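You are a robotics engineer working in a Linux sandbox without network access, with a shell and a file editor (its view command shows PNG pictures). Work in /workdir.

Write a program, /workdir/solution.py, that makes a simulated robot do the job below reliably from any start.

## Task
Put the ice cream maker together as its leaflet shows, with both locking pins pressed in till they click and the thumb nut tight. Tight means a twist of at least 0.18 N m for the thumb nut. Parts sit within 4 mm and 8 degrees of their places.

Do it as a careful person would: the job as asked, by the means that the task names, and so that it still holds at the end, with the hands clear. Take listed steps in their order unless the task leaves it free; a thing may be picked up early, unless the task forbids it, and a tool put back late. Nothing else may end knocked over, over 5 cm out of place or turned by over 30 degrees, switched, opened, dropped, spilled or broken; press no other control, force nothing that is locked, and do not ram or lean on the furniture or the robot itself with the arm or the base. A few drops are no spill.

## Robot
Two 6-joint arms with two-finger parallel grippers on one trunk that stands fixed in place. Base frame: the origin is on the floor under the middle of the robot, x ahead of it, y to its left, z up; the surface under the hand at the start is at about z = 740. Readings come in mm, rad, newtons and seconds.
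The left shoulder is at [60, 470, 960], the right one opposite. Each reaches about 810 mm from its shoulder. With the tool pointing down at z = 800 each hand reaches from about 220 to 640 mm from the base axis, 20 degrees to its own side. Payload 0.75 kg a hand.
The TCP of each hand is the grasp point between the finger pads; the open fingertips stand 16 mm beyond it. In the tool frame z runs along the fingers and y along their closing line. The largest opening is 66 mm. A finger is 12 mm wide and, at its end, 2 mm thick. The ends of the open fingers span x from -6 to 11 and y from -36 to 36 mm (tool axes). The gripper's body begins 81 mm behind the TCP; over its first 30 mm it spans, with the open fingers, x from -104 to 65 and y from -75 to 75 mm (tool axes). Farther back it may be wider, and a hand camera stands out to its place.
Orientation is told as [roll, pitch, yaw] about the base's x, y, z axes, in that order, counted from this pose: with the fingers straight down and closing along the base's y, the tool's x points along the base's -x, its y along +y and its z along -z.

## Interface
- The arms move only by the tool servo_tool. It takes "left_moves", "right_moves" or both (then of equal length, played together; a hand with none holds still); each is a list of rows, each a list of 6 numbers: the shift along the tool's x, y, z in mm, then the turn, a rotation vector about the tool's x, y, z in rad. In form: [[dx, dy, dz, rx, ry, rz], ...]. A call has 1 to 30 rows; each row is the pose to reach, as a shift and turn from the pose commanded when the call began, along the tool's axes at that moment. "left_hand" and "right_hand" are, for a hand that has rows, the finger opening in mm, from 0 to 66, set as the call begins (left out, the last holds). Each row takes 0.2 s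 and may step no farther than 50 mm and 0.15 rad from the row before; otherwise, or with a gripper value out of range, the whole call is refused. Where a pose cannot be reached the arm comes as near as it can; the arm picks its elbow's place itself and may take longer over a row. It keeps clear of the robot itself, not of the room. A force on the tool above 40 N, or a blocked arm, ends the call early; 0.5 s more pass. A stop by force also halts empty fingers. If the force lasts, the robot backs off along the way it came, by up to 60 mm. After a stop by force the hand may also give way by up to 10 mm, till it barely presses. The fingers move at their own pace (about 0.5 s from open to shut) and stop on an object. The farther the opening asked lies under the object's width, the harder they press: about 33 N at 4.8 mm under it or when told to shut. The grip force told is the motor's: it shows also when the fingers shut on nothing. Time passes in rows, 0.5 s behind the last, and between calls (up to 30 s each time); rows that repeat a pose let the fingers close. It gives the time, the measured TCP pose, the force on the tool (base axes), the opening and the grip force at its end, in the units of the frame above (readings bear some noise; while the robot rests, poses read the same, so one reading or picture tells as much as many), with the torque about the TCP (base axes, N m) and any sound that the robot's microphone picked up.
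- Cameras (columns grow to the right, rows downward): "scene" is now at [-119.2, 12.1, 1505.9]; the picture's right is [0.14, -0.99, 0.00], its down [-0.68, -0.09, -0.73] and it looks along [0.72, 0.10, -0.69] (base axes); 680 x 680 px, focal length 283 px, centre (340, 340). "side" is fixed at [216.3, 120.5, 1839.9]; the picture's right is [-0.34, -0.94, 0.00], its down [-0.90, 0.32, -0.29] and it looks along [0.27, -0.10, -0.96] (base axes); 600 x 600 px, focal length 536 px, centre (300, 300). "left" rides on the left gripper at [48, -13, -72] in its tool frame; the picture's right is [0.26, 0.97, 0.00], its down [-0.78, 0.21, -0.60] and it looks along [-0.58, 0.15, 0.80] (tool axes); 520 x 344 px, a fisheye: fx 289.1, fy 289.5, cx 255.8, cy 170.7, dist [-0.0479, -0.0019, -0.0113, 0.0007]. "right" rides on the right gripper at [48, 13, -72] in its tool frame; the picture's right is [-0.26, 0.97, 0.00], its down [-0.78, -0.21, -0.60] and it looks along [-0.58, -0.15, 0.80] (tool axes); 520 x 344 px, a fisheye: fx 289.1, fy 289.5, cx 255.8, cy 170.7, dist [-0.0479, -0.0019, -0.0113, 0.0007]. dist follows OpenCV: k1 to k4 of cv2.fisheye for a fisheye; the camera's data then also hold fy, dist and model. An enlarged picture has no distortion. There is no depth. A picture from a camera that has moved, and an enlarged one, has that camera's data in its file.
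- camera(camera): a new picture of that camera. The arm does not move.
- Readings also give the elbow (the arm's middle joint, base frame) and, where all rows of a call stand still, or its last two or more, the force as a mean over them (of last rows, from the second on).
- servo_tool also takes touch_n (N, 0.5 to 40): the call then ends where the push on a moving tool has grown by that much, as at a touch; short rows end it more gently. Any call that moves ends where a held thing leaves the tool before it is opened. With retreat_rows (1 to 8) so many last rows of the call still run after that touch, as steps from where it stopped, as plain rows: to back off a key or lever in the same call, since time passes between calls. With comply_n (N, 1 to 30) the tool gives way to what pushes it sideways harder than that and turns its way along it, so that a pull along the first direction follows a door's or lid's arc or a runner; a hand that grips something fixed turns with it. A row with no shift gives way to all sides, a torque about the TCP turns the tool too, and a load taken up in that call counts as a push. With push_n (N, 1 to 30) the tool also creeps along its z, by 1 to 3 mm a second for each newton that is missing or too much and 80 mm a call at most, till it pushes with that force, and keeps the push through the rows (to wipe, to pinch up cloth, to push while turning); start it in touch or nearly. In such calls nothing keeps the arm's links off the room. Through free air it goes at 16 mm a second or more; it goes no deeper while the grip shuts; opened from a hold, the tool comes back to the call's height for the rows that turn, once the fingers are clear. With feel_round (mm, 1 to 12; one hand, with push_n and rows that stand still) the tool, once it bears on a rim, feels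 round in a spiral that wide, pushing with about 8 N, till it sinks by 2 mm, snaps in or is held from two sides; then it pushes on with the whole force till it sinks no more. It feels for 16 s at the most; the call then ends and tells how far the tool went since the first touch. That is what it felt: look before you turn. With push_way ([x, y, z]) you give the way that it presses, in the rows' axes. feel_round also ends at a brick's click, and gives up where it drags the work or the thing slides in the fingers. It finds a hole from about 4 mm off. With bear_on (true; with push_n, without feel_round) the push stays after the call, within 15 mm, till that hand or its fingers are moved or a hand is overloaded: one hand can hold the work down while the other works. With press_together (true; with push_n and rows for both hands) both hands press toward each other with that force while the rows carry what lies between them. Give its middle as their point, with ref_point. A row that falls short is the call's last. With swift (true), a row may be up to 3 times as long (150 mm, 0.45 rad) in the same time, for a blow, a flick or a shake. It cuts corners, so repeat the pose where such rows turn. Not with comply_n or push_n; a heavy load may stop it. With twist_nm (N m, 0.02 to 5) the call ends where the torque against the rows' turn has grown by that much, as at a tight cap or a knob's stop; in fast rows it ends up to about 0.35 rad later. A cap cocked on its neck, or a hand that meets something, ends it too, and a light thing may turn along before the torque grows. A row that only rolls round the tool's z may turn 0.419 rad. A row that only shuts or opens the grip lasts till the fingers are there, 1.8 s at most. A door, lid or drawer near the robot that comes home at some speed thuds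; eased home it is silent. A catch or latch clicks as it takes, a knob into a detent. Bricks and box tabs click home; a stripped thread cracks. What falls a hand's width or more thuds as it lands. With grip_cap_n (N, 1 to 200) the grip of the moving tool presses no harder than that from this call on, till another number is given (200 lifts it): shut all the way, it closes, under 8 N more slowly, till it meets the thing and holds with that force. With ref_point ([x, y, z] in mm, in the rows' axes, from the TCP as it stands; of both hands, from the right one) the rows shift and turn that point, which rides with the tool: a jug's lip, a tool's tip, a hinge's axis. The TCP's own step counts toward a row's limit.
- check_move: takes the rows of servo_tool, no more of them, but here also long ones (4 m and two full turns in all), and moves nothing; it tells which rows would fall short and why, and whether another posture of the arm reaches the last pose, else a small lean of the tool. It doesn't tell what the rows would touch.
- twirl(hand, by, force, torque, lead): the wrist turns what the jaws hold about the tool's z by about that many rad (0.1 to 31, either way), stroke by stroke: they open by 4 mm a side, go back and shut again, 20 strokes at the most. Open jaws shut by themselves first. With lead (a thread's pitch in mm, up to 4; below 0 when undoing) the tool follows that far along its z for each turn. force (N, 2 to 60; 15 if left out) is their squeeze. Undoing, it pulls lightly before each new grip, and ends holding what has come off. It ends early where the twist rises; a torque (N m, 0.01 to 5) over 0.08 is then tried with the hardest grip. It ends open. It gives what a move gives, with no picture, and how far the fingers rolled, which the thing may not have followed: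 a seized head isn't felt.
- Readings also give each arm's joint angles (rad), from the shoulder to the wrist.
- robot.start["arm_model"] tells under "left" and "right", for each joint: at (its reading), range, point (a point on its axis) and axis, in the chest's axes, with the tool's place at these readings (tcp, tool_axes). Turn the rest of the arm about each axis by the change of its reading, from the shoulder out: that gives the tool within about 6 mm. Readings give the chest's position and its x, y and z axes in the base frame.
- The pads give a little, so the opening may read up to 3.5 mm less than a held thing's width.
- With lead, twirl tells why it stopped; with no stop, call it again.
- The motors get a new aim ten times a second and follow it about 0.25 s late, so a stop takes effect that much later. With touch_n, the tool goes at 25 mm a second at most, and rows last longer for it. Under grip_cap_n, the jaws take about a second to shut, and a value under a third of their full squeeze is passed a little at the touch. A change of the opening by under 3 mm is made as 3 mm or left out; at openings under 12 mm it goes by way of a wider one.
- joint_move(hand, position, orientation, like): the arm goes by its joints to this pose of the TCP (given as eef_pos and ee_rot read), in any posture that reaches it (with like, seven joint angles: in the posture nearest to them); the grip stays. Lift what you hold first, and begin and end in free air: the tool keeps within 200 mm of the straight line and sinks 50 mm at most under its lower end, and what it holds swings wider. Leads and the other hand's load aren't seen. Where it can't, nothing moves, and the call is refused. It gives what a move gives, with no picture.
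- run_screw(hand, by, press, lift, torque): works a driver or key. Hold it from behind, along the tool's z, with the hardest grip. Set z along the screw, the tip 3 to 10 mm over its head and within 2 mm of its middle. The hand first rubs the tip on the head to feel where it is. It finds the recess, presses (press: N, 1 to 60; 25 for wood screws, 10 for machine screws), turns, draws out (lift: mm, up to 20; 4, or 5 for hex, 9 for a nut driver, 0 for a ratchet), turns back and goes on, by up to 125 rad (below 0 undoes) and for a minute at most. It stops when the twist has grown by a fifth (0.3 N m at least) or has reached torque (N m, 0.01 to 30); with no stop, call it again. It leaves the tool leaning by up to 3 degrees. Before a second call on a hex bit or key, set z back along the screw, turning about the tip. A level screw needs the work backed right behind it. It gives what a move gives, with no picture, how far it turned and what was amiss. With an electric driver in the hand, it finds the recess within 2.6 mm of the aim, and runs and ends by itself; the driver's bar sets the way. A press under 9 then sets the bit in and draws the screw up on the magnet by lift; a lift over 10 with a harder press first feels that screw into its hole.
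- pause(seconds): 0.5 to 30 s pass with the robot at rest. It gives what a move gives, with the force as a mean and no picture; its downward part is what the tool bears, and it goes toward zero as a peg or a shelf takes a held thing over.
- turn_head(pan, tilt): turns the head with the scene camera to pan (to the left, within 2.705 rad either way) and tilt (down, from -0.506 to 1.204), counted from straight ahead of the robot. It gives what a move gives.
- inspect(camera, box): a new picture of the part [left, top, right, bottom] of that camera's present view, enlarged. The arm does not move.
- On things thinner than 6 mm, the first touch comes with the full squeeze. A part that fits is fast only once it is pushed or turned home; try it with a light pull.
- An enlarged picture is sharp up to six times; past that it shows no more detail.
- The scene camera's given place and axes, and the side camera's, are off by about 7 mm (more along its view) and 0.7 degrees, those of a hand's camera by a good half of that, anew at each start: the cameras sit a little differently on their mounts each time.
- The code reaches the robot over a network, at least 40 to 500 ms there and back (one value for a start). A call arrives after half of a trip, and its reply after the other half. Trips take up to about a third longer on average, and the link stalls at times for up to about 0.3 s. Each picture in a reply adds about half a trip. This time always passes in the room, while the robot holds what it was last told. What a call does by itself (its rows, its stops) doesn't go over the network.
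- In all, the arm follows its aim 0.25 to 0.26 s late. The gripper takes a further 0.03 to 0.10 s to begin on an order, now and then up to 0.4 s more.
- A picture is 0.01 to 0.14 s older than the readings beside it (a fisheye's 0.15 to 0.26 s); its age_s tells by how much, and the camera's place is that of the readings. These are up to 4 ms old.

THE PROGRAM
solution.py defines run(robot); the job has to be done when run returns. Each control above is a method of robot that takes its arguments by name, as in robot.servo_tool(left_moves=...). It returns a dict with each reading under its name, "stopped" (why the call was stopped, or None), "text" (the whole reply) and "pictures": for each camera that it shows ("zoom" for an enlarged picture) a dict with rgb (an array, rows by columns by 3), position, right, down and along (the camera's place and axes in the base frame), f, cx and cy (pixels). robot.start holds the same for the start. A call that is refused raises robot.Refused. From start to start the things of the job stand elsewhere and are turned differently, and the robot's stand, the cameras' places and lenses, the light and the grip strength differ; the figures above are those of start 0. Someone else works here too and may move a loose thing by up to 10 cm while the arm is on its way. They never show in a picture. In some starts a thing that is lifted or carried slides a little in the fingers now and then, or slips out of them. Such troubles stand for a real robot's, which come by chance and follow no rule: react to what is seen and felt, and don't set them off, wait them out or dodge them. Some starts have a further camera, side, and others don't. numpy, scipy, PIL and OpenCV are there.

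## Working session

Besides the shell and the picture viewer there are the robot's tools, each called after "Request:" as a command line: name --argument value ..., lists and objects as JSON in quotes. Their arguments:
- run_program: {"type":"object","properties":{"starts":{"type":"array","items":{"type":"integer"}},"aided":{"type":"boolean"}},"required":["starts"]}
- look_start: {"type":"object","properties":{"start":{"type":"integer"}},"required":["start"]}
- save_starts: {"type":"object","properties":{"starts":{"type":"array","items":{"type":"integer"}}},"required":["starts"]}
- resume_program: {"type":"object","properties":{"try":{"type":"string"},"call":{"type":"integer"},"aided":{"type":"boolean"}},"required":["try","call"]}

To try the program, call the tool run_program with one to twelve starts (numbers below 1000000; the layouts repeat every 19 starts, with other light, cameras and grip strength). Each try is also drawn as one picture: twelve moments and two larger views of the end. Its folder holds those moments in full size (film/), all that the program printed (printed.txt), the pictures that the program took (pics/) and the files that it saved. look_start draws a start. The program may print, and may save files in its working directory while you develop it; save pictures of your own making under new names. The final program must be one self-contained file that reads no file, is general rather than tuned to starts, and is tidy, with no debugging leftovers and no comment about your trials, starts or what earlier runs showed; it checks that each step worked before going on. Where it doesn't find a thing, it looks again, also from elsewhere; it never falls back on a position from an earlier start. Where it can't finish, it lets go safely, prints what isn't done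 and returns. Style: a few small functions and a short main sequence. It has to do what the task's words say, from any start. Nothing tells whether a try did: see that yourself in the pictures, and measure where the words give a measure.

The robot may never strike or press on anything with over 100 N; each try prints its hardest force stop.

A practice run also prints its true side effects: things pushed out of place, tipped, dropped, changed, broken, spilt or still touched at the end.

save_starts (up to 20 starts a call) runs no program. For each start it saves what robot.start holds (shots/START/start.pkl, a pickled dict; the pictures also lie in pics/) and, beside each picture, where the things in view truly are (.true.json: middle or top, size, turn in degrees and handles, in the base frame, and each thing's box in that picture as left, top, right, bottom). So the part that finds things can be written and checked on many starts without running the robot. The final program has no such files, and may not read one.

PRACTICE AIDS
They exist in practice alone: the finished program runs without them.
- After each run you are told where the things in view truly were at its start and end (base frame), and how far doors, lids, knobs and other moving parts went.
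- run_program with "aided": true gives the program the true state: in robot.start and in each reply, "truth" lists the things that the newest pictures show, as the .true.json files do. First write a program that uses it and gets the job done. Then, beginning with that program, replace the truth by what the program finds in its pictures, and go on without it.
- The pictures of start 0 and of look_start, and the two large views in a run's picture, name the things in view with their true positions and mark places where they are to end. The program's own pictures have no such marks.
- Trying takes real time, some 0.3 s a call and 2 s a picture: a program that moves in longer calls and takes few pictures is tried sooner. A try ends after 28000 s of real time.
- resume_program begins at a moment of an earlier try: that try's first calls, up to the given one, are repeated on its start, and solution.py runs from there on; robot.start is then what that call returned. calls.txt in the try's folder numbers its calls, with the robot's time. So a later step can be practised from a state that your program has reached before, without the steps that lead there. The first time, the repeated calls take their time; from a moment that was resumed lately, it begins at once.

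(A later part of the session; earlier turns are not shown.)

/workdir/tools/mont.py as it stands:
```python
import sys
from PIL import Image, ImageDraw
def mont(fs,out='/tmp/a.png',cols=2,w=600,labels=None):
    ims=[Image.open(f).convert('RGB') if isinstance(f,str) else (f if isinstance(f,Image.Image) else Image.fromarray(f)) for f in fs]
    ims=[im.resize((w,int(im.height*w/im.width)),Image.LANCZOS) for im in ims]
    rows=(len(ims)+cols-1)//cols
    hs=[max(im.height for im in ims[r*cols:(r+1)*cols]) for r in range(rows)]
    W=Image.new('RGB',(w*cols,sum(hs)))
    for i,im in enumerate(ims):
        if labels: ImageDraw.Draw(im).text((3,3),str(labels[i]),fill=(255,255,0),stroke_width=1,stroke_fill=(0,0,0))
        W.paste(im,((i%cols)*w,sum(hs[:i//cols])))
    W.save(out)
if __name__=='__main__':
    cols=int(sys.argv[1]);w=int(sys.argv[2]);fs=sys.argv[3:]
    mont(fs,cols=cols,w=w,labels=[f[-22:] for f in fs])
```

View /workdir/runs/027_start56/film.png

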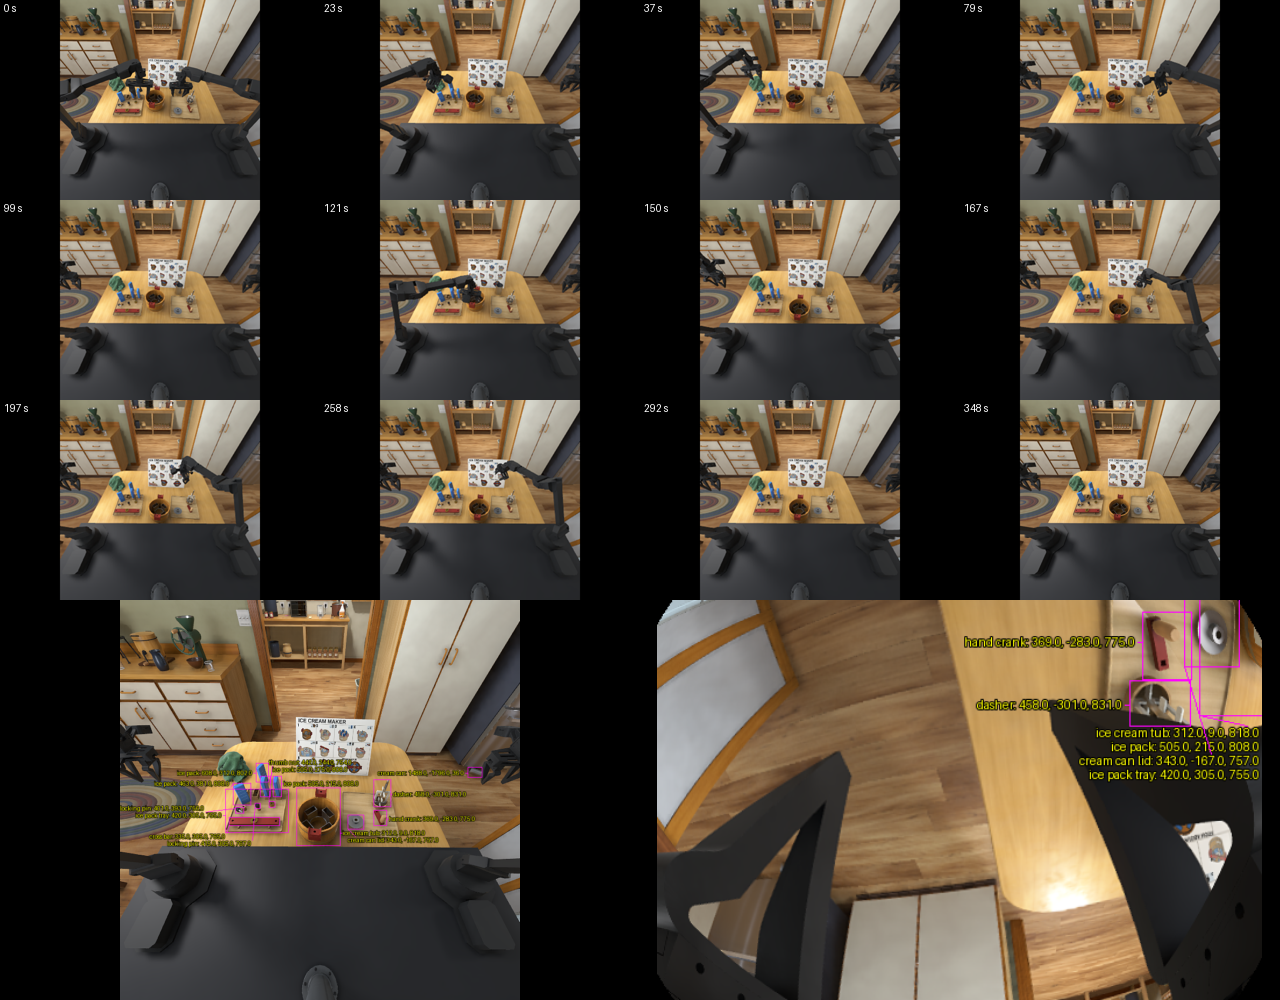

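```bash
cd /workdir && awk '/CHECKPOINT 8_/{f=1} f' runs/027_start54/log.txt | cut -c1-190 | head -150
```

```text
[304 592 1126] CHECKPOINT 8_304 call 304
[304 592 1131] plan left locking pin [271. 353. 743.] cost 4.96 w 20.40 25.40 pitch 70 q [-0.8  0.4  2.4  0.3  0.8 -1.4] [-0.6  0.9  1.2 -1.3  1.3 -1.2] 5.8s
[304 592 1134] plan left locking pin [303. 359. 763.] cost 19.64 w 20.40 25.40 pitch 70 q [ 0.4  0.6  2.7 -1.6  0.9  2.5] [-0.6  0.8  1.3 -1.4  1.1 -1.1] 2.2s
[305 606 1150]   move left 13 [246. 319. 811.] err [0.3 0.4 2.6] w 25.50
[306 606 1151]   pic 86 left f879 tray 0.74 [-3.2  0.8 -1.3  0.1  0.1  0.3]
[306 606 1151]   pic 86 left f879 locking pin 0.77 [-0.5  2.7 -2.   0.1 -0.6  0.1]
[307 609 1155]   move left 3 [247. 329. 781.] err [-0.2 -0.6 -1.1] w 25.50
[308 609 1155]   pic 87 left f1169 tray 0.94 [-0.4  0.  -0.1  0.   0.  -0. ]
[308 609 1156]   pic 87 left f1169 locking pin 0.84 [-1.1 -0.3  0.5 -0.4 -0.3  0.1]
[309 611 1159]   move left 3 [246. 337. 763.] err [-0.1 -0.7  0.1] w 25.50
[310 612 1161] grip left 0 19.60 32.70 [-2.0, 0.6, -0.4]
[311 615 1168]   move left 5 [246. 334. 818.] err [ 0.7 -2.4  0.7] w 19.60
[312 621 1183]   move left 20 [412. -11. 950.] err [ 0.4  2.4 -8.2] w 19.60
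[314 621 1187]   pic 88 left f546 tub 0.63 [-2.1  0.7  0.9  0.1 -0.2  0.6]
[314 621 1188]   pic 88 left f546 locking pin 0.73 [ 0.   0.6 -0.   0.2 -0.7  0. ]
[314 621 1188]   pic 89 scene f1674 tub 0.78 [ 1.1 -0.3  0.  -0.  -0.  -0.3]
[314 621 1188]   pic 89 scene f1674 locking pin 0.86 [-1.   0.6  0.9  0.3  0.6  0.1]
[314 621 1188] LOOK locking pin [-3.9 -1.4 41.4  0.3  0.7 -0.3] base [312.7   9.6 739.5  -0.2  -0.  161.1] hand [  28.6    0.1  -22.    92.4  -18.7 -131.6]
[315 625 1199]   move left 2 [413. -13. 937.] err [ 0.5  0.5 -3.3] w 19.60
[317 625 1202]   pic 90 left f541 tub 0.61 [-0.3  0.2  0.3 -0.  -0.1  0.4]
[317 625 1202]   pic 90 left f541 locking pin 0.71 [ 0.3 -0.1 -0.2 -0.1 -0.4 -0. ]
[317 625 1203]   pic 91 scene f1688 tub 0.79 [ 0.4 -0.   0.  -0.   0.  -0.3]
[317 625 1203]   pic 91 scene f1688 locking pin 0.82 [-0.3  0.3  0.4  0.1  0.3  0. ]
[317 625 1203] LOOK locking pin [-0.7  0.1 28.7  0.1  0.2 -0.1] base [312.6   9.5 739.6  -0.2  -0.  161.1] hand [  28.6    0.1  -22.2   92.3  -18.8 -131.7]
[317 625 1203] AIM locking pin (30.7, 0.8) [-0.7  0.1 28.7  0.1  0.2 -0.1]
[318 628 1211]   move left 1 [412. -13. 935.] err [-0.3  0.5  1.9] w 19.60
[319 629 1216]   move left 1 [411. -13. 930.] err [-0.8  0.1 -0.6] w 19.60
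[319 629 1216] SINK locking pin (22.7,) True [-0.2 -0.9 22.  -0.2  0.3  0. ]
[320 631 1222]   move left 1 [413. -14. 928.] err [ 0.7 -0.5  1. ] w 19.60
[321 632 1227]   move left 1 [411. -13. 925.] err [-0.6  0.  -2. ] w 19.60
[322 633 1232]   move left 1 [411. -13. 926.] err [-0.6 -0.1 -0.5] w 19.60
[322 633 1232] AIM locking pin (19, 0.6) [ 0.1 -0.5 18.5  0.1  0.1 -0.2]
[323 635 1237]   move left 1 [411. -13. 923.] err [-0.8  0.2 -0.4] w 19.60
[324 636 1243]   move left 1 [411. -13. 922.] err [-0.7 -0.1  2.4] w 19.60
[325 638 1247]   move left 1 [412. -14. 920.] err [ 0.1 -1.3  2.5] w 19.60
[326 639 1252]   move left 1 [412. -14. 919.] err [-0.1 -1.1  4.5] w 19.60
[327 640 1258]   move left 1 [412. -14. 916.] err [ 0.1 -1.2  4.8] w 19.60
[327 640 1258] SINK locking pin (10.7,) True [ 1.5  0.3  8.3  0.1 -0.5  0.1]
[328 642 1263]   move left 1 [412. -14. 916.] err [ 0.1 -1.2  3.2] w 19.60
[329 643 1268]   move left 1 [412. -14. 916.] err [ 0.1 -1.3  2.8] w 19.60
[330 644 1273]   move left 1 [412. -14. 915.] err [ 0.2 -1.2  5.5] w 19.60
[330 644 1273] SINK locking pin (-4, 4) False [ 1.6  0.4  7.9  0.2 -0.7  0.2]
[331 646 1276]   move left 1 [412. -14. 914.] err [-0.4  0.8 -1.5] w 29.40
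[332 648 1280]   move left 5 [432.  29. 921.] err [ -0.7   0.8 -10. ] w 29.40
[334 648 1283]   pic 92 left f674 tub 0.63 [-1.  -0.8  0.4 -0.2  0.   0. ]
[334 648 1283]   pic 92 left f674 locking pin 0.78 [ 0.2 -1.4 -1.1 -0.2  0.3  0. ]
[334 648 1284]   pic 93 scene f1688 tub 0.78 [ 0.6  0.2  0.   0.   0.  -0.2]
[334 648 1284]   pic 93 scene f1688 locking pin 0.92 [-0.9  0.5  0.7  0.1 -0.   0.1]
[334 648 1284] LOOK locking pin [ 0.9 -0.7  7.2  0.1 -0.6  0.2] base [312.6   9.5 739.6  -0.2  -0.  160.9] hand 
[334 648 1284] SEATED locking pin [ 0.9 -0.7  7.2  0.1 -0.6  0.2]
[334 648 1284] plan left locking pin [406. -24. 880.] cost 3.83 w 0 0 pitch 15 q [-1.   0.8  0.8  0.   1.3 -0.1] [-1.   0.8  0.8  0.   1.3 -0.1] 0.0s
[334 648 1284] plan right locking pin [406. -24. 880.] cost 3.26 w 0 0 pitch 15 q [ 0.9  0.6  1.1  0.   1.2 -0.1] [ 0.9  0.6  1.1  0.   1.2 -0.1] 0.0s
[335 656 1297]   move left 22 [ 298.  560. 1084.] err [-2.   0.8  3.8] w 29.40
[337 663 1306]   move right 27 [410. -20. 965.] err [ 1.2 -0.8 -3. ] w 0.00
[339 663 1309]   pic 94 right f693 tub 0.57 [-1.1 -0.1  0.1 -0.2  0.1 -0.3]
[339 663 1310]   pic 94 right f693 locking pin 0.76 [-1.8  1.   0.8  2.5  3.6  0.4]
[339 663 1310]   pic 95 scene f1674 tub 0.78 [ 0.5 -0.1  0.  -0.  -0.  -0.1]
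[339 663 1310]   pic 95 scene f1674 locking pin 0.79 [-0.  -0.1 -0.4  0.  -0.1 -0. ]
[339 663 1310] LOOK locking pin [-2.2  1.3  7.7  2.5  3.   0.4] base [312.5   9.4 739.6  -0.2  -0.1 160.6] hand 
[340 668 1316]   move right 3 [408. -21. 948.] err [-0.4 -0.7 -0.1] w 0.00
[341 669 1318]   move right 1 [408. -19. 949.] err [0.2 0.6 0.2] w 0.00
[342 670 1321]   move right 1 [409. -19. 941.] err [ 0.4  0.5 -2.9] w 0.00
[343 672 1323]   move right 1 [408. -19. 940.] err [-0.5  0.9 -3.2] w 0.00
[344 673 1326]   move right 1 [409. -19. 940.] err [1.1 1.3 0.8] w 0.00
[351 683 1360] TEXT servo_tool ["right joints allow a turn about the tool's z of: [2.967, -2.967]", 'heard: snap']
[352 685 1365]   move right 2 [409. -18. 953.] err [ 0.2  1.7 -5.5] w 0.00
[353 687 1368]   move right 3 [408. -21. 959.] err [-0.8 -1.  -9.1] w 0.00
[355 687 1371]   pic 96 right f706 tub 0.64 [-1.  -0.3 -1.2 -0.   0.1 -0. ]
[355 687 1371]   pic 96 right f706 locking pin 0.75 [ 0.9 -1.5  4.5  3.2  3.3  0. ]
[355 687 1372]   pic 97 scene f1674 tub 0.80 [ 0.4  0.1  0.  -0.  -0.  -0. ]
[355 687 1372]   pic 97 scene f1674 locking pin 0.73 [-0.5 -0.3 -0.9  0.1 -0.2  0.1]
[355 687 1372] LOOK locking pin [-0.7 -0.3  3.6  3.3  3.1  0. ] base [312.3   9.5 739.6  -0.2  -0.1 160.6] hand 
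[356 691 1376]   move right 3 [407. -21. 939.] err [ 0.7  0.6 -5.6] w 0.00
[357 692 1378]   move right 1 [406. -21. 942.] err [ 0.1  0.7 -2.7] w 0.00
[358 693 1380]   move right 1 [406. -20. 939.] err [ 0.   1.  -0.6] w 0.00
[359 695 1382]   move right 1 [405. -22. 938.] err [-0.3 -0.6 -1.2] w 0.00
[360 696 1384]   move right 1 [406. -22. 937.] err [ 0.6 -0.9  1.9] w 0.00
[375 716 1442] TEXT servo_tool ["right joints allow a turn about the tool's z of: [2.967, -2.967]", 'stops so far: 1, the hardest at 40 N', 'stopped in row 4 (right hand): the force on the t
[375 716 1442] Trouble: the right arm stopped: stopped in row 4 (right hand): the force on the tool passed its limit at 40 N (the readings are from after the stop); the commanded pose is now
[375 716 1442] CHECKPOINT trouble_375 call 375
[377 719 1449]   move right 1 [411. -19. 938.] err [1.  1.2 3.9] w 10.10
[378 721 1454]   move right 5 [ 403.  -29. 1002.] err [-0.1  1.1 15.6] w 10.10
[379 728 1463]   move right 26 [ 296. -562. 1084.] err [-4.1 -1.9  4.1] w 10.10
[381 729 1465]   pic 98 scene f1066 tub 0.88 [-0.1  0.1  0.  -0.  -0.  -0. ]
[382 729 1467]   pic 99 scene f1200 tray 0.70 [-0.2 -0.8  0.  -0.  -0.  -0.2]
[383 729 1468]   pic 100 scene f1223 tray 0.86 [-0.1  0.6 -0.   0.   0.   0.2]
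[383 729 1468] CHECKPOINT 9_383 call 383
[383 729 1469] plan left locking pin [406. -23. 877.] cost 3.89 w 0 0 pitch 15 q [-1.   0.8  0.8  0.1  1.3 -0.1] [-1.   0.8  0.8  0.   1.3 -0.1] 0.0s
[383 729 1469] plan right locking pin [406. -23. 877.] cost 3.20 w 0 0 pitch 15 q [ 0.9  0.5  1.2 -0.   1.  -0.1] [ 0.9  0.6  1.1  0.   1.2 -0.1] 0.0s
[384 737 1478]   move right 26 [409. -20. 962.] err [ 0.7 -0.1 -6. ] w 0.00
[386 737 1480]   pic 101 right f699 tub 0.68 [-1.2  0.3 -1.5 -0.1  0.  -0.1]
[386 737 1481]   pic 101 right f699 locking pin 0.67 [-0.8  0.8  0.1 -0.3 -0.6  0. ]
[386 737 1481]   pic 102 scene f1688 tub 0.76 [ 0.5  0.1  0.   0.  -0.  -0.1]
[386 737 1481]   pic 102 scene f1688 locking pin 0.81 [-0.3 -0.3 -0.5  0.1 -0.1 -0. ]
[386 737 1481] LOOK locking pin [-1.3  0.2  3.3  3.1  2.6 -0.2] base [312.1   9.2 739.5  -0.2  -0.1 160.5] hand 
[387 741 1487]   move right 4 [405. -21. 937.] err [-1.8 -0.7 -6.5] w 0.00
[388 742 1489]   move right 2 [406. -20. 941.] err [-0.2  0.3 -2.9] w 0.00
[389 744 1490]   move right 1 [407. -21. 936.] err [ 0.2 -0.3 -2.7] w 0.00
[390 745 1492]   move right 1 [407. -20. 938.] err [ 0.2  0.6 -1.1] w 0.00
[391 747 1494]   move right 1 [407. -20. 936.] err [0.7 1.  1.1] w 0.00
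[407 768 1570] TEXT servo_tool ["right joints allow a turn about the tool's z of: [2.967, -2.967]", 'stops so far: 2, the hardest at 47 N', 'stopped in row 3 (right hand): the force on the t
[407 768 1570] Trouble: the right arm stopped: stopped in row 3 (right hand): the force on the tool passed its limit at 47 N (the readings are from after the stop); the commanded pose is now
[407 768 1570] CHECKPOINT trouble_407 call 407
[409 771 1575]   move right 1 [410. -20. 937.] err [0.2 0.4 2.8] w 10.10
[410 773 1578]   move right 5 [403. -32. 996.] err [ 0.2 -1.8 10.6] w 10.10
[411 780 1585]   move right 26 [ 298. -562. 1085.] err [-2.1 -2.1  4.4] w 10.10
[413 781 1588]   pic 103 scene f1060 tub 0.86 [-0.2 -0.   0.  -0.  -0.   0.1]
[414 781 1590]   pic 104 scene f1200 tray 0.71 [-0.  0.  0. -0. -0. -0.]
[415 781 1591]   pic 105 scene f1223 tray 0.86 [ 0.  0. -0.  0.  0.  0.]
[415 781 1591] CHECKPOINT 9_415 call 415
[415 781 1591] plan left locking pin [407. -23. 876.] cost 3.86 w 0 0 pitch 15 q [-1.   0.8  0.8  0.1  1.3 -0.1] [-1.   0.8  0.8  0.   1.3 -0.1] 0.1s
[415 781 1592] plan right locking pin [407. -23. 876.] cost 3.20 w 0 0 pitch 15 q [ 0.9  0.5  1.2 -0.   1.  -0.1] [ 0.9  0.6  1.1  0.   1.2 -0.1] 0.1s
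[416 789 1605]   move right 26 [411. -20. 961.] err [ 1.9  0.5 -7.1] w 0.00
[418 789 1608]   pic 106 right f695 tub 0.62 [-1.1 -0.5 -1.  -0.1  0.1  0.1]
[418 789 1609]   pic 106 right f695 locking pin 0.69 [-0.5  1.   0.2 -0.6 -0.4  0.1]
[418 789 1609]   pic 107 scene f1688 tub 0.78 [ 0.3  0.2  0.  -0.  -0.  -0. ]
[418 789 1609]   pic 107 scene f1688 locking pin 0.77 [-0.3 -0.4 -0.5  0.1 -0.1 -0. ]
[418 789 1609] LOOK locking pin [-1.6  0.7  2.9  2.7  2.2 -0.1] base [312.4   9.3 739.5  -0.2  -0.1 160.7] hand 
[419 793 1613]   move right 4 [407. -21. 937.] err [-1.  -1.  -6.4] w 0.00
[420 795 1615]   move right 2 [407. -21. 940.] err [-0.5 -1.1 -4. ] w 0.00
[421 796 1617]   move right 1 [407. -21. 935.] err [-1.1 -1.3 -3.8] w 0.00
[422 798 1618]   move right 1 [407. -21. 935.] err [-1.1 -1.4 -3.4] w 0.00
[423 799 1620]   move right 1 [408. -19. 936.] err [0.2 1.  1.2] w 0.00
[437 818 1676] TEXT servo_tool ["right joints allow a turn about the tool's z of: [2.967, -2.967]", 'stops so far: 3, the hardest at 47 N', 'stopped in row 4 (right hand): the force on the t
[437 818 1676] Trouble: the right arm stopped: stopped in row 4 (right hand): the force on the tool passed its limit at 40 N (the readings are from after the stop); the commanded pose is now
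[437 818 1676] CHECKPOINT trouble_437 call 437
[439 820 1680]   move right 1 [410. -19. 937.] err [-0.5  0.4  2.1] w 10.10
[440 823 1682]   move right 5 [402. -32. 995.] err [-0.4 -1.5 10. ] w 10.10
[441 829 1688]   move right 26 [ 300. -562. 1084.] err [-1.  -1.6  3.7] w 10.10
[443 830 1690]   pic 108 scene f1060 tub 0.85 [-0.2 -0.  -0.  -0.  -0.   0.1]
[444 830 1691]   pic 109 scene f1200 tray 0.71 [-0. -0.  0. -0. -0. -0.]
[445 830 1693]   pic 110 scene f1223 tray 0.84 [0. 0. 0. 0. 0. 0.]
[445 830 1693] CHECKPOINT 9_445 call 445
[445 830 1693] plan left locking pin [407. -22. 876.] cost 3.85 w 0 0 pitch 15 q [-1.   0.8  0.8  0.1  1.3 -0.1] [-1.   0.8  0.8  0.   1.3 -0.1] 0.1s
[445 830 1693] plan right locking pin [407. -22. 876.] cost 3.20 w 0 0 pitch 15 q [ 0.9  0.6  1.2 -0.   1.1 -0.1] [ 0.9  0.6  1.1  0.   1.2 -0.1] 0.1s
[446 838 1699]   move right 26 [411. -18. 962.] err [ 1.5  2.1 -6. ] w 0.00
[448 838 1701]   pic 111 right f699 tub 0.65 [-0.9  0.1 -1.3 -0.1  0.   0.4]
[448 838 1702]   pic 111 right f699 locking pin 0.69 [-0.5  0.3  0.4 -0.2 -0.3  0. ]
[448 838 1702]   pic 112 scene f1688 tub 0.77 [ 0.1 -0.2  0.   0.  -0.  -0. ]
[448 838 1702]   pic 112 scene f1688 locking pin 0.83 [-0.1 -0.3 -0.4  0.  -0.1 -0. ]
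[448 838 1702] LOOK locking pin [-1.8  0.8  2.7  2.6  1.8 -0.1] base [312.8   9.2 739.5  -0.2  -0.1 161.1] hand 
[449 843 1706]   move right 4 [409. -21. 937.] err [ 0.3 -2.2 -6.3] w 0.00
[450 844 1708]   move right 2 [407. -20. 939.] err [-1.5 -1.  -4.3] w 0.00
[451 846 1709]   move right 1 [409. -19. 937.] err [ 0.1 -0.4 -1.2] w 0.00
[452 847 1710]   move right 1 [409. -18. 938.] err [ 0.3  0.4 -0.7] w 0.00
[453 848 1713]   move right 1 [408. -19. 935.] err [-0.3 -0.2  0. ] w 0.00
[470 872 1781] TEXT servo_tool ["right joints allow a turn about the tool's z of: [2.967, -2.967]", 'stops so far: 4, the hardest at 47 N', 'stopped in row 3 (right hand): the force on the t
[470 872 1781] Trouble: the right arm stopped: stopped in row 3 (right hand): the force on the tool passed its limit at 40 N (the readings are from after the stop); the commanded pose is now
[470 872 1781] CHECKPOINT trouble_470 call 470
[472 874 1785]   move right 1 [409. -19. 935.] err [ 0.3 -0.4  0.3] w 10.10
```

```bash
cd /workdir && awk '/CHECKPOINT 8_/{f=1} f' runs/027_start53/log.txt | cut -c1-190 | head -130
```

```text
[327 620 1212] CHECKPOINT 8_327 call 327
[327 620 1213] plan left locking pin [418. 292. 755.] cost 14.45 w 20.40 30.40 pitch 80 q [-0.2  0.5  2.1 -1.   0.4 -0.1] [-0.5  0.6  1.8 -1.3  1.6  2.4] 1.1s
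[327 620 1215] plan left locking pin [576. 404. 764.] cost 8.54 w 20.40 25.40 pitch 80 q [ 0.1  0.6  1.8 -0.8  0.7 -2.4] [-0.5  0.6  1.8 -1.3  1.6  2.4] 1.8s
[327 620 1216] plan left locking pin [576. 404. 764.] cost 6.21 w 20.40 25.40 pitch 90 q [ 0.1  0.7  1.6 -0.6  0.9  0.5] [-0.6  0.7  1.6  0.2  0.9 -0.2] 1.2s
[328 631 1235]   move left 19 [541. 431. 815.] err [ 0.2 -0.5 -2.4] w 25.50
[329 631 1236]   pic 86 left f856 tray 0.70 [-0.1  1.1  1.5  0.  -0.   0. ]
[329 631 1237]   pic 86 left f856 locking pin 0.65 [ 2.1 -0.3  0.7 -0.9 -2.6 -0. ]
[330 634 1241]   move left 3 [543. 419. 794.] err [-0.   0.6  1.7] w 25.50
[331 634 1242]   pic 87 left f1142 tray 0.92 [-0.4  0.2 -0.4  0.1 -0.3 -0.1]
[331 634 1242]   pic 87 left f1142 locking pin 0.79 [ 0.8 -0.9  0.6 -0.8 -1.   0.1]
[332 637 1247]   move left 4 [545. 409. 773.] err [0.6 1.7 1.1] w 25.80
[333 639 1250]   move left 1 [544. 409. 773.] err [0.4 1.4 1.3] w 25.80
[334 640 1253]   move left 1 [545. 409. 773.] err [1.  0.9 0.8] w 25.80
[335 646 1268] grip left 0 23.00 32.90 [-4.8, 0.8, 3.6]
[335 646 1268] Trouble: the locking pin is not well in the hand
[335 646 1268] CHECKPOINT trouble_335 call 335
[336 648 1271]   move left 1 [545. 409. 774.] err [-0.  -0.3 -0. ] w 33.00
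[337 650 1277]   move left 5 [540. 430. 812.] err [-2.8 -1.4 -6.7] w 33.00
[338 654 1283]   move left 13 [ 297.  558. 1082.] err [-2.7 -1.2  1.7] w 33.00
[341 656 1287]   pic 88 scene f1089 tub 0.87 [ 0.  0.  0. -0. -0.  0.]
[342 656 1288]   pic 89 scene f1324 tray 0.83 [-4.2 -4.4  0.  -0.  -0.1 -0.9]
[343 656 1290]   pic 90 scene f1216 tray 0.90 [ 1.4  1.  -0.  -0.   0.  -0.1]
[343 656 1290] CHECKPOINT 8_343 call 343
[343 656 1291] plan left locking pin [418. 292. 755.] cost 18.47 w 20.40 25.40 pitch 80 q [-0.2  0.5  2.2 -1.5  0.4  0.4] [-0.5  0.6  1.9 -1.4  1.5  2.5] 1.7s
[343 656 1294] plan left locking pin [574. 401. 765.] cost 4.54 w 20.40 30.40 pitch 70 q [ 0.1  0.6  1.9 -1.2  0.5  1.1] [-0.5  0.5  1.8 -1.2  1.4 -0.8] 2.3s
[344 665 1304]   move left 15 [519. 430. 808.] err [-1.9 -0.1 -3.9] w 30.00
[345 665 1305]   pic 91 left f919 tray 0.84 [ 1.9  1.2  1.  -0.  -0.2  0.1]
[345 665 1305]   pic 91 left f919 locking pin 0.93 [ 1.7 -3.9  2.8 -2.5  5.7 -0.3]
[345 665 1306] plan left locking pin [418. 292. 755.] cost 16.69 w 20.40 25.40 pitch 80 q [-0.2  0.5  2.2 -1.5  0.4  0.4] [-0.5  0.6  1.9 -1.4  1.5  2.5] 1.0s
[345 665 1308] plan left locking pin [571. 399. 760.] cost 12.36 w 20.40 30.40 pitch 80 q [-0.4  0.7  1.6  0.6  0.9  2.4] [-0.5  0.6  1.9 -1.4  1.5  2.5] 1.8s
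[345 665 1311] plan left locking pin [571. 399. 760.] cost 10.79 w 20.40 30.40 pitch 80 q [-0.4  0.7  1.6  0.6  0.9 -0.7] [-0.6  0.6  1.7  0.2  0.7 -1.1] 2.5s
[347 682 1335]   move left 43 [524. 371. 814.] err [ 1.3 -1.6  0.5] w 30.00
[348 682 1336]   pic 92 left f737 tray 0.84 [-0.1  0.3  1.2 -0.2  0.   0.1]
[348 682 1337]   pic 92 left f737 locking pin 0.79 [ 1.7 -1.7 -4.6  0.3  0.6 -0. ]
[349 684 1342]   move left 3 [532. 384. 786.] err [-0.7  0.8 -2.3] w 30.00
[350 684 1343]   pic 93 left f874 tray 0.73 [-0.1 -0.1  1.1 -0.3  0.1 -0.1]
[350 684 1343]   pic 93 left f874 locking pin 0.89 [ 0.8  0.2 -0.5  0.   0.5 -0. ]
[351 687 1348]   move left 3 [540. 389. 779.] err [ 2.7 -2.9  9.2] w 31.00
[352 689 1353]   move left 2 [540. 389. 779.] err [ 2.8 -2.8  9.2] w 31.00
[353 691 1357]   move left 2 [540. 389. 779.] err [ 3.3 -2.7  9.1] w 31.00
[354 692 1362]   move left 2 [541. 389. 778.] err [ 3.4 -2.7  8.9] w 31.00
[355 694 1366]   move left 2 [541. 389. 779.] err [ 3.6 -2.5  9.1] w 31.00
[356 696 1371]   move left 2 [541. 389. 778.] err [ 3.8 -2.4  8.8] w 31.00
[356 696 1371] Trouble: the left hand does not get to its place
[356 696 1371] CHECKPOINT trouble_356 call 356
[357 697 1374]   move left 1 [539. 393. 771.] err [-2.1  3.6 -7.6] w 40.20
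[358 700 1379]   move left 5 [524. 376. 795.] err [ -6.6   5.2 -20.6] w 41.00
[360 708 1390]   move left 31 [ 298.  562. 1074.] err [-1.9  2.3 -6.3] w 41.00
[363 710 1393]   pic 94 scene f1089 tub 0.87 [-0.  0.  0. -0. -0.  0.]
[364 710 1394]   pic 95 scene f1316 tray 0.84 [-1.7  1.1  0.  -0.  -0.   0.4]
[365 710 1396]   pic 96 scene f1216 tray 0.90 [ 0.   0.1  0.  -0.   0.  -0. ]
[365 710 1396] CHECKPOINT 8_365 call 365
[365 710 1398] plan left locking pin [418. 292. 755.] cost 18.72 w 20.40 30.40 pitch 60 q [-0.1  0.6  1.9 -0.9  0.8 -0.1] [-1.4  0.4  1.9  1.2  1.2 -2.2] 2.3s
[365 710 1400] plan left locking pin [574. 398. 760.] cost 7.31 w 20.40 30.40 pitch 70 q [-0.1  0.6  1.8 -0.   0.4 -0.2] [-0.5  0.5  1.9 -1.3  1.3 -0.8] 1.5s
[365 710 1401] plan left locking pin [574. 398. 760.] cost 6.18 w 20.40 30.40 pitch 90 q [-0.1  0.7  1.5 -0.1  0.9 -0.1] [-0.5  0.6  1.6  0.   0.9  0. ] 1.4s
[366 721 1410]   move left 15 [544. 401. 817.] err [-1.1 -0.7 -4.1] w 30.00
[367 721 1411]   pic 97 left f748 tray 0.85 [ 0.3  0.1  1.4 -0.2  0.2  0.6]
[367 721 1412]   pic 97 left f748 locking pin 0.86 [-4.6 -3.4 -0.2 -8.6  5.3  0. ]
[367 721 1414] plan left locking pin [418. 292. 755.] cost 18.68 w 20.40 30.40 pitch 70 q [-0.2  0.5  2.  -0.7  0.7 -0.4] [-1.4  0.5  1.8  1.2  1.4 -2.3] 2.1s
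[367 721 1416] plan left locking pin [574. 400. 751.] cost 4.11 w 20.40 30.40 pitch 70 q [-0.2  0.7  1.6  0.1  0.7 -0.3] [-0.5  0.5  1.8 -1.2  1.4 -0.8] 1.7s
[368 728 1423]   move left 4 [532. 396. 813.] err [-2.3  0.7 -5.1] w 30.00
[369 728 1423]   pic 98 left f757 tray 0.88 [ 0.4  0.2  0.4 -0.1 -0.1  0. ]
[369 728 1424]   pic 98 left f757 locking pin 0.77 [-0.2 -0.1 -0.3 -0.1  0.7  0.1]
[370 730 1427]   move left 3 [541. 399. 792.] err [1.1 1.1 2. ] w 30.00
[371 730 1428]   pic 99 left f1013 tray 0.90 [ 0.2 -0.4 -0.3 -0.  -0.1  0.1]
[371 730 1428]   pic 99 left f1013 locking pin 0.88 [-1.  -1.  -1.5 -0.3 -0.6 -0.1]
[372 733 1434]   move left 4 [546. 399. 768.] err [ 1.7 -0.4  1.1] w 30.00
[373 735 1436]   move left 1 [545. 398. 767.] err [ 0.2 -0.9 -0.1] w 30.00
[374 736 1440] grip left 0 28.50 33.30 [3.0, -0.4, 0.2]
[374 736 1440] Trouble: the locking pin is not well in the hand
[374 736 1440] CHECKPOINT trouble_374 call 374
[375 737 1442]   move left 1 [544. 398. 767.] err [-0.   0.   0.1] w 38.50
[376 740 1446]   move left 5 [535. 395. 813.] err [-1.4 -0.1 -2.6] w 38.50
[377 744 1451]   move left 15 [ 300.  559. 1084.] err [ 0.1 -1.   4.4] w 38.50
[380 746 1454]   pic 100 scene f1089 tub 0.86 [ 0.  0.  0. -0. -0.  0.]
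[381 746 1456]   pic 101 scene f1316 tray 0.81 [-0.7 -0.3  0.   0.  -0.  -0.3]
[382 746 1457]   pic 102 scene f1216 tray 0.91 [ 0.  0.  0. -0.  0. -0.]
[382 746 1457] CHECKPOINT 8_382 call 382
[382 746 1459] plan left locking pin [418. 292. 755.] cost 19.02 w 20.40 30.40 pitch 60 q [-0.1  0.6  1.8 -0.6  1.   2.6] [-1.4  0.4  1.9  1.2  1.2  0.9] 2.3s
[382 746 1461] plan left locking pin [575. 400. 749.] cost 5.82 w 20.40 30.40 pitch 60 q [-0.2  0.6  1.8  0.3  0.4  2.7] [-0.6  0.5  1.8 -1.1  1.3  2.2] 1.3s
[384 758 1476]   move left 31 [517. 397. 808.] err [-2.1  0.3 -3.2] w 30.50
[385 758 1477]   pic 103 left f701 tray 0.91 [ 0.4  1.3  1.1 -0.1  0.3  0.1]
[385 758 1477]   pic 103 left f701 locking pin 0.79 [ 0.3  1.2  1.7 -0.5  0.9  0.1]
[386 761 1482]   move left 3 [528. 398. 786.] err [ 0.9 -0.4 -1.5] w 30.50
[387 761 1483]   pic 104 left f875 tray 0.78 [-0.4  0.2  0.3 -0.1  0.  -0. ]
[387 761 1484]   pic 104 left f875 locking pin 0.78 [-0.1  1.1  0.5 -0.  -0.  -0. ]
[388 765 1489]   move left 3 [534. 400. 767.] err [-0.5 -0.2 -0.3] w 30.50
[389 766 1492] grip left 0 28.50 32.80 [-5.8, 1.9, -0.4]
[389 766 1492] Trouble: the locking pin is not well in the hand
[389 766 1492] CHECKPOINT trouble_389 call 389
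[390 768 1495]   move left 1 [534. 400. 767.] err [0.4 0.  0.1] w 38.50
[391 770 1498]   move left 5 [517. 396. 813.] err [-0.3 -1.  -2. ] w 38.50
[393 778 1509]   move left 31 [ 299.  559. 1085.] err [-1.2 -0.7  4.6] w 38.50
[396 780 1513]   pic 105 scene f1089 tub 0.85 [ 0.  0.  0. -0. -0.  0.]
[397 780 1515]   pic 106 scene f1316 tray 0.82 [-0.   0.9  0.1  0.  -0.   0. ]
[398 780 1517]   pic 107 scene f1216 tray 0.90 [-0.  0.  0. -0.  0. -0.]
[398 780 1517] CHECKPOINT 8_398 call 398
[398 780 1518] plan left locking pin [418. 292. 755.] cost 18.61 w 20.40 30.40 pitch 70 q [-0.2  0.5  2.  -0.7  0.7 -0.4] [-1.4  0.5  1.8  1.2  1.4 -2.3] 2.0s
[398 780 1520] plan left locking pin [574. 401. 751.] cost 8.91 w 20.40 30.40 pitch 70 q [-0.2  0.7  1.6  0.1  0.7 -0.3] [-0.5  0.5  1.8 -1.2  1.4 -0.8] 1.5s
[398 780 1521] plan left locking pin [574. 401. 751.] cost 4.53 w 20.40 30.40 pitch 90 q [-0.2  0.9  1.2  0.   1.3 -0.2] [-0.6  0.6  1.6  0.2  0.9 -0.2] 1.3s
[399 790 1535]   move left 17 [556. 397. 812.] err [-1.1  0.2 -4.5] w 30.50
[400 790 1536]   pic 108 left f740 tray 0.91 [ 0.   0.3  1.1 -0.3  0.2  0.3]
[400 790 1536]   pic 108 left f740 locking pin 0.83 [-0.6 -0.5  0.1 -0.6  1.2  0.1]
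[401 793 1540]   move left 2 [550. 398. 788.] err [-1.4 -1.  -1.1] w 30.50
[402 793 1542]   pic 109 left f1006 tray 0.87 [-0.2 -0.1  0.   0.  -0.  -0.1]
[402 793 1542]   pic 109 left f1006 locking pin 0.84 [ 0.1 -0.   0.1 -0.6  0.5  0. ]
[403 796 1548]   move left 3 [551. 398. 787.] err [ 4.5 -2.3 19.1] w 30.80
[404 797 1552]   move left 3 [552. 398. 786.] err [ 5.  -2.2 18.8] w 30.80
[405 799 1556] TEXT servo_tool ["left joints allow a turn about the tool's z of: [3.142, -2.793]", 'stops so far: 1, the hardest at 44 N', 'stopped in row 5 (left hand): the force on the too
[405 799 1556] Trouble: the left arm stopped: stopped in row 5 (left hand): the force on the tool passed its limit at 44 N (the readings are from after the stop); the commanded pose is now t
[405 799 1556] CHECKPOINT trouble_405 call 405
[406 800 1559]   move left 1 [555. 398. 787.] err [ 3.1 -0.6 -0.7] w 40.50
[407 803 1563]   move left 5 [566. 395. 827.] err [ 0.7 -0.1 -8.7] w 40.50
[408 807 1572]   move left 16 [ 297.  561. 1080.] err [-2.6  0.7 -0.5] w 40.50
[411 809 1575]   pic 110 scene f1089 tub 0.86 [ 0.  0.  0. -0. -0.  0.]
[412 809 1576]   pic 111 scene f1316 tray 0.81 [ 0.6  0.1  0.1  0.  -0.  -0.2]
[413 809 1577]   pic 112 scene f1216 tray 0.91 [-0.  0.  0. -0.  0. -0.]
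[413 809 1577] CHECKPOINT 8_413 call 413
[413 809 1579] plan left locking pin [418. 292. 755.] cost 18.41 w 20.40 30.40 pitch 60 q [-0.1  0.6  1.8 -0.7  0.9 -0.3] [-1.4  0.4  1.8  1.1  1.3 -2.2] 2.0s
[413 809 1581] plan left locking pin [574. 402. 750.] cost 8.06 w 20.40 30.40 pitch 70 q [-0.2  0.7  1.6  0.1  0.8 -0.3] [-0.5  0.5  1.8 -1.2  1.4 -0.8] 1.3s
[413 809 1582] plan left locking pin [574. 402. 750.] cost 7.98 w 20.40 30.40 pitch 70 q [-0.2  0.7  1.6  0.1  0.8 -0.3] [-0.7  0.6  1.7  0.5  0.8 -1.4] 1.4s
[414 819 1593]   move left 15 [538. 397. 814.] err [-0.1 -0.5 -4.1] w 30.50
[415 819 1594]   pic 113 left f749 tray 0.90 [ 1.1  0.4  0.8 -0.2  0.1  0.2]
[415 819 1594]   pic 113 left f749 locking pin 0.84 [-0.7 -0.3 -1.6  0.3 -0.1  0. ]
[416 821 1597]   move left 3 [543. 399. 790.] err [0.5 0.1 0.2] w 30.50
[417 821 1598]   pic 114 left f1011 tray 0.84 [ 0.1 -0.5  0.   0.  -0.1  0.1]
[417 821 1598]   pic 114 left f1011 locking pin 0.82 [-0.5 -0.6 -1.1 -0.1 -0.4 -0.1]
[418 824 1602]   move left 4 [547. 401. 766.] err [ 1.1 -0.2 -1.2] w 30.50
[419 826 1605]   move left 1 [544. 401. 766.] err [-1.7  0.1 -1.2] w 30.50
[420 827 1608]   move left 1 [545. 401. 766.] err [-0.4 -0.3 -1.5] w 30.50
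```

```bash
cd /workdir && r=runs/027_start54; python3 tools/mont.py 3 520 $r/v092.jpg $r/v093.jpg $r/v094.jpg $r/v096.jpg $r/v097.jpg $r/v111.jpg; cp /tmp/a.png /tmp/b.png; r=runs/027_start53; python3 tools/mont.py 3 520 $r/v086.jpg $r/v087.jpg $r/v091.jpg $r/v093.jpg $r/v099.jpg $r/v109.jpg
```

```text
(no output)
```

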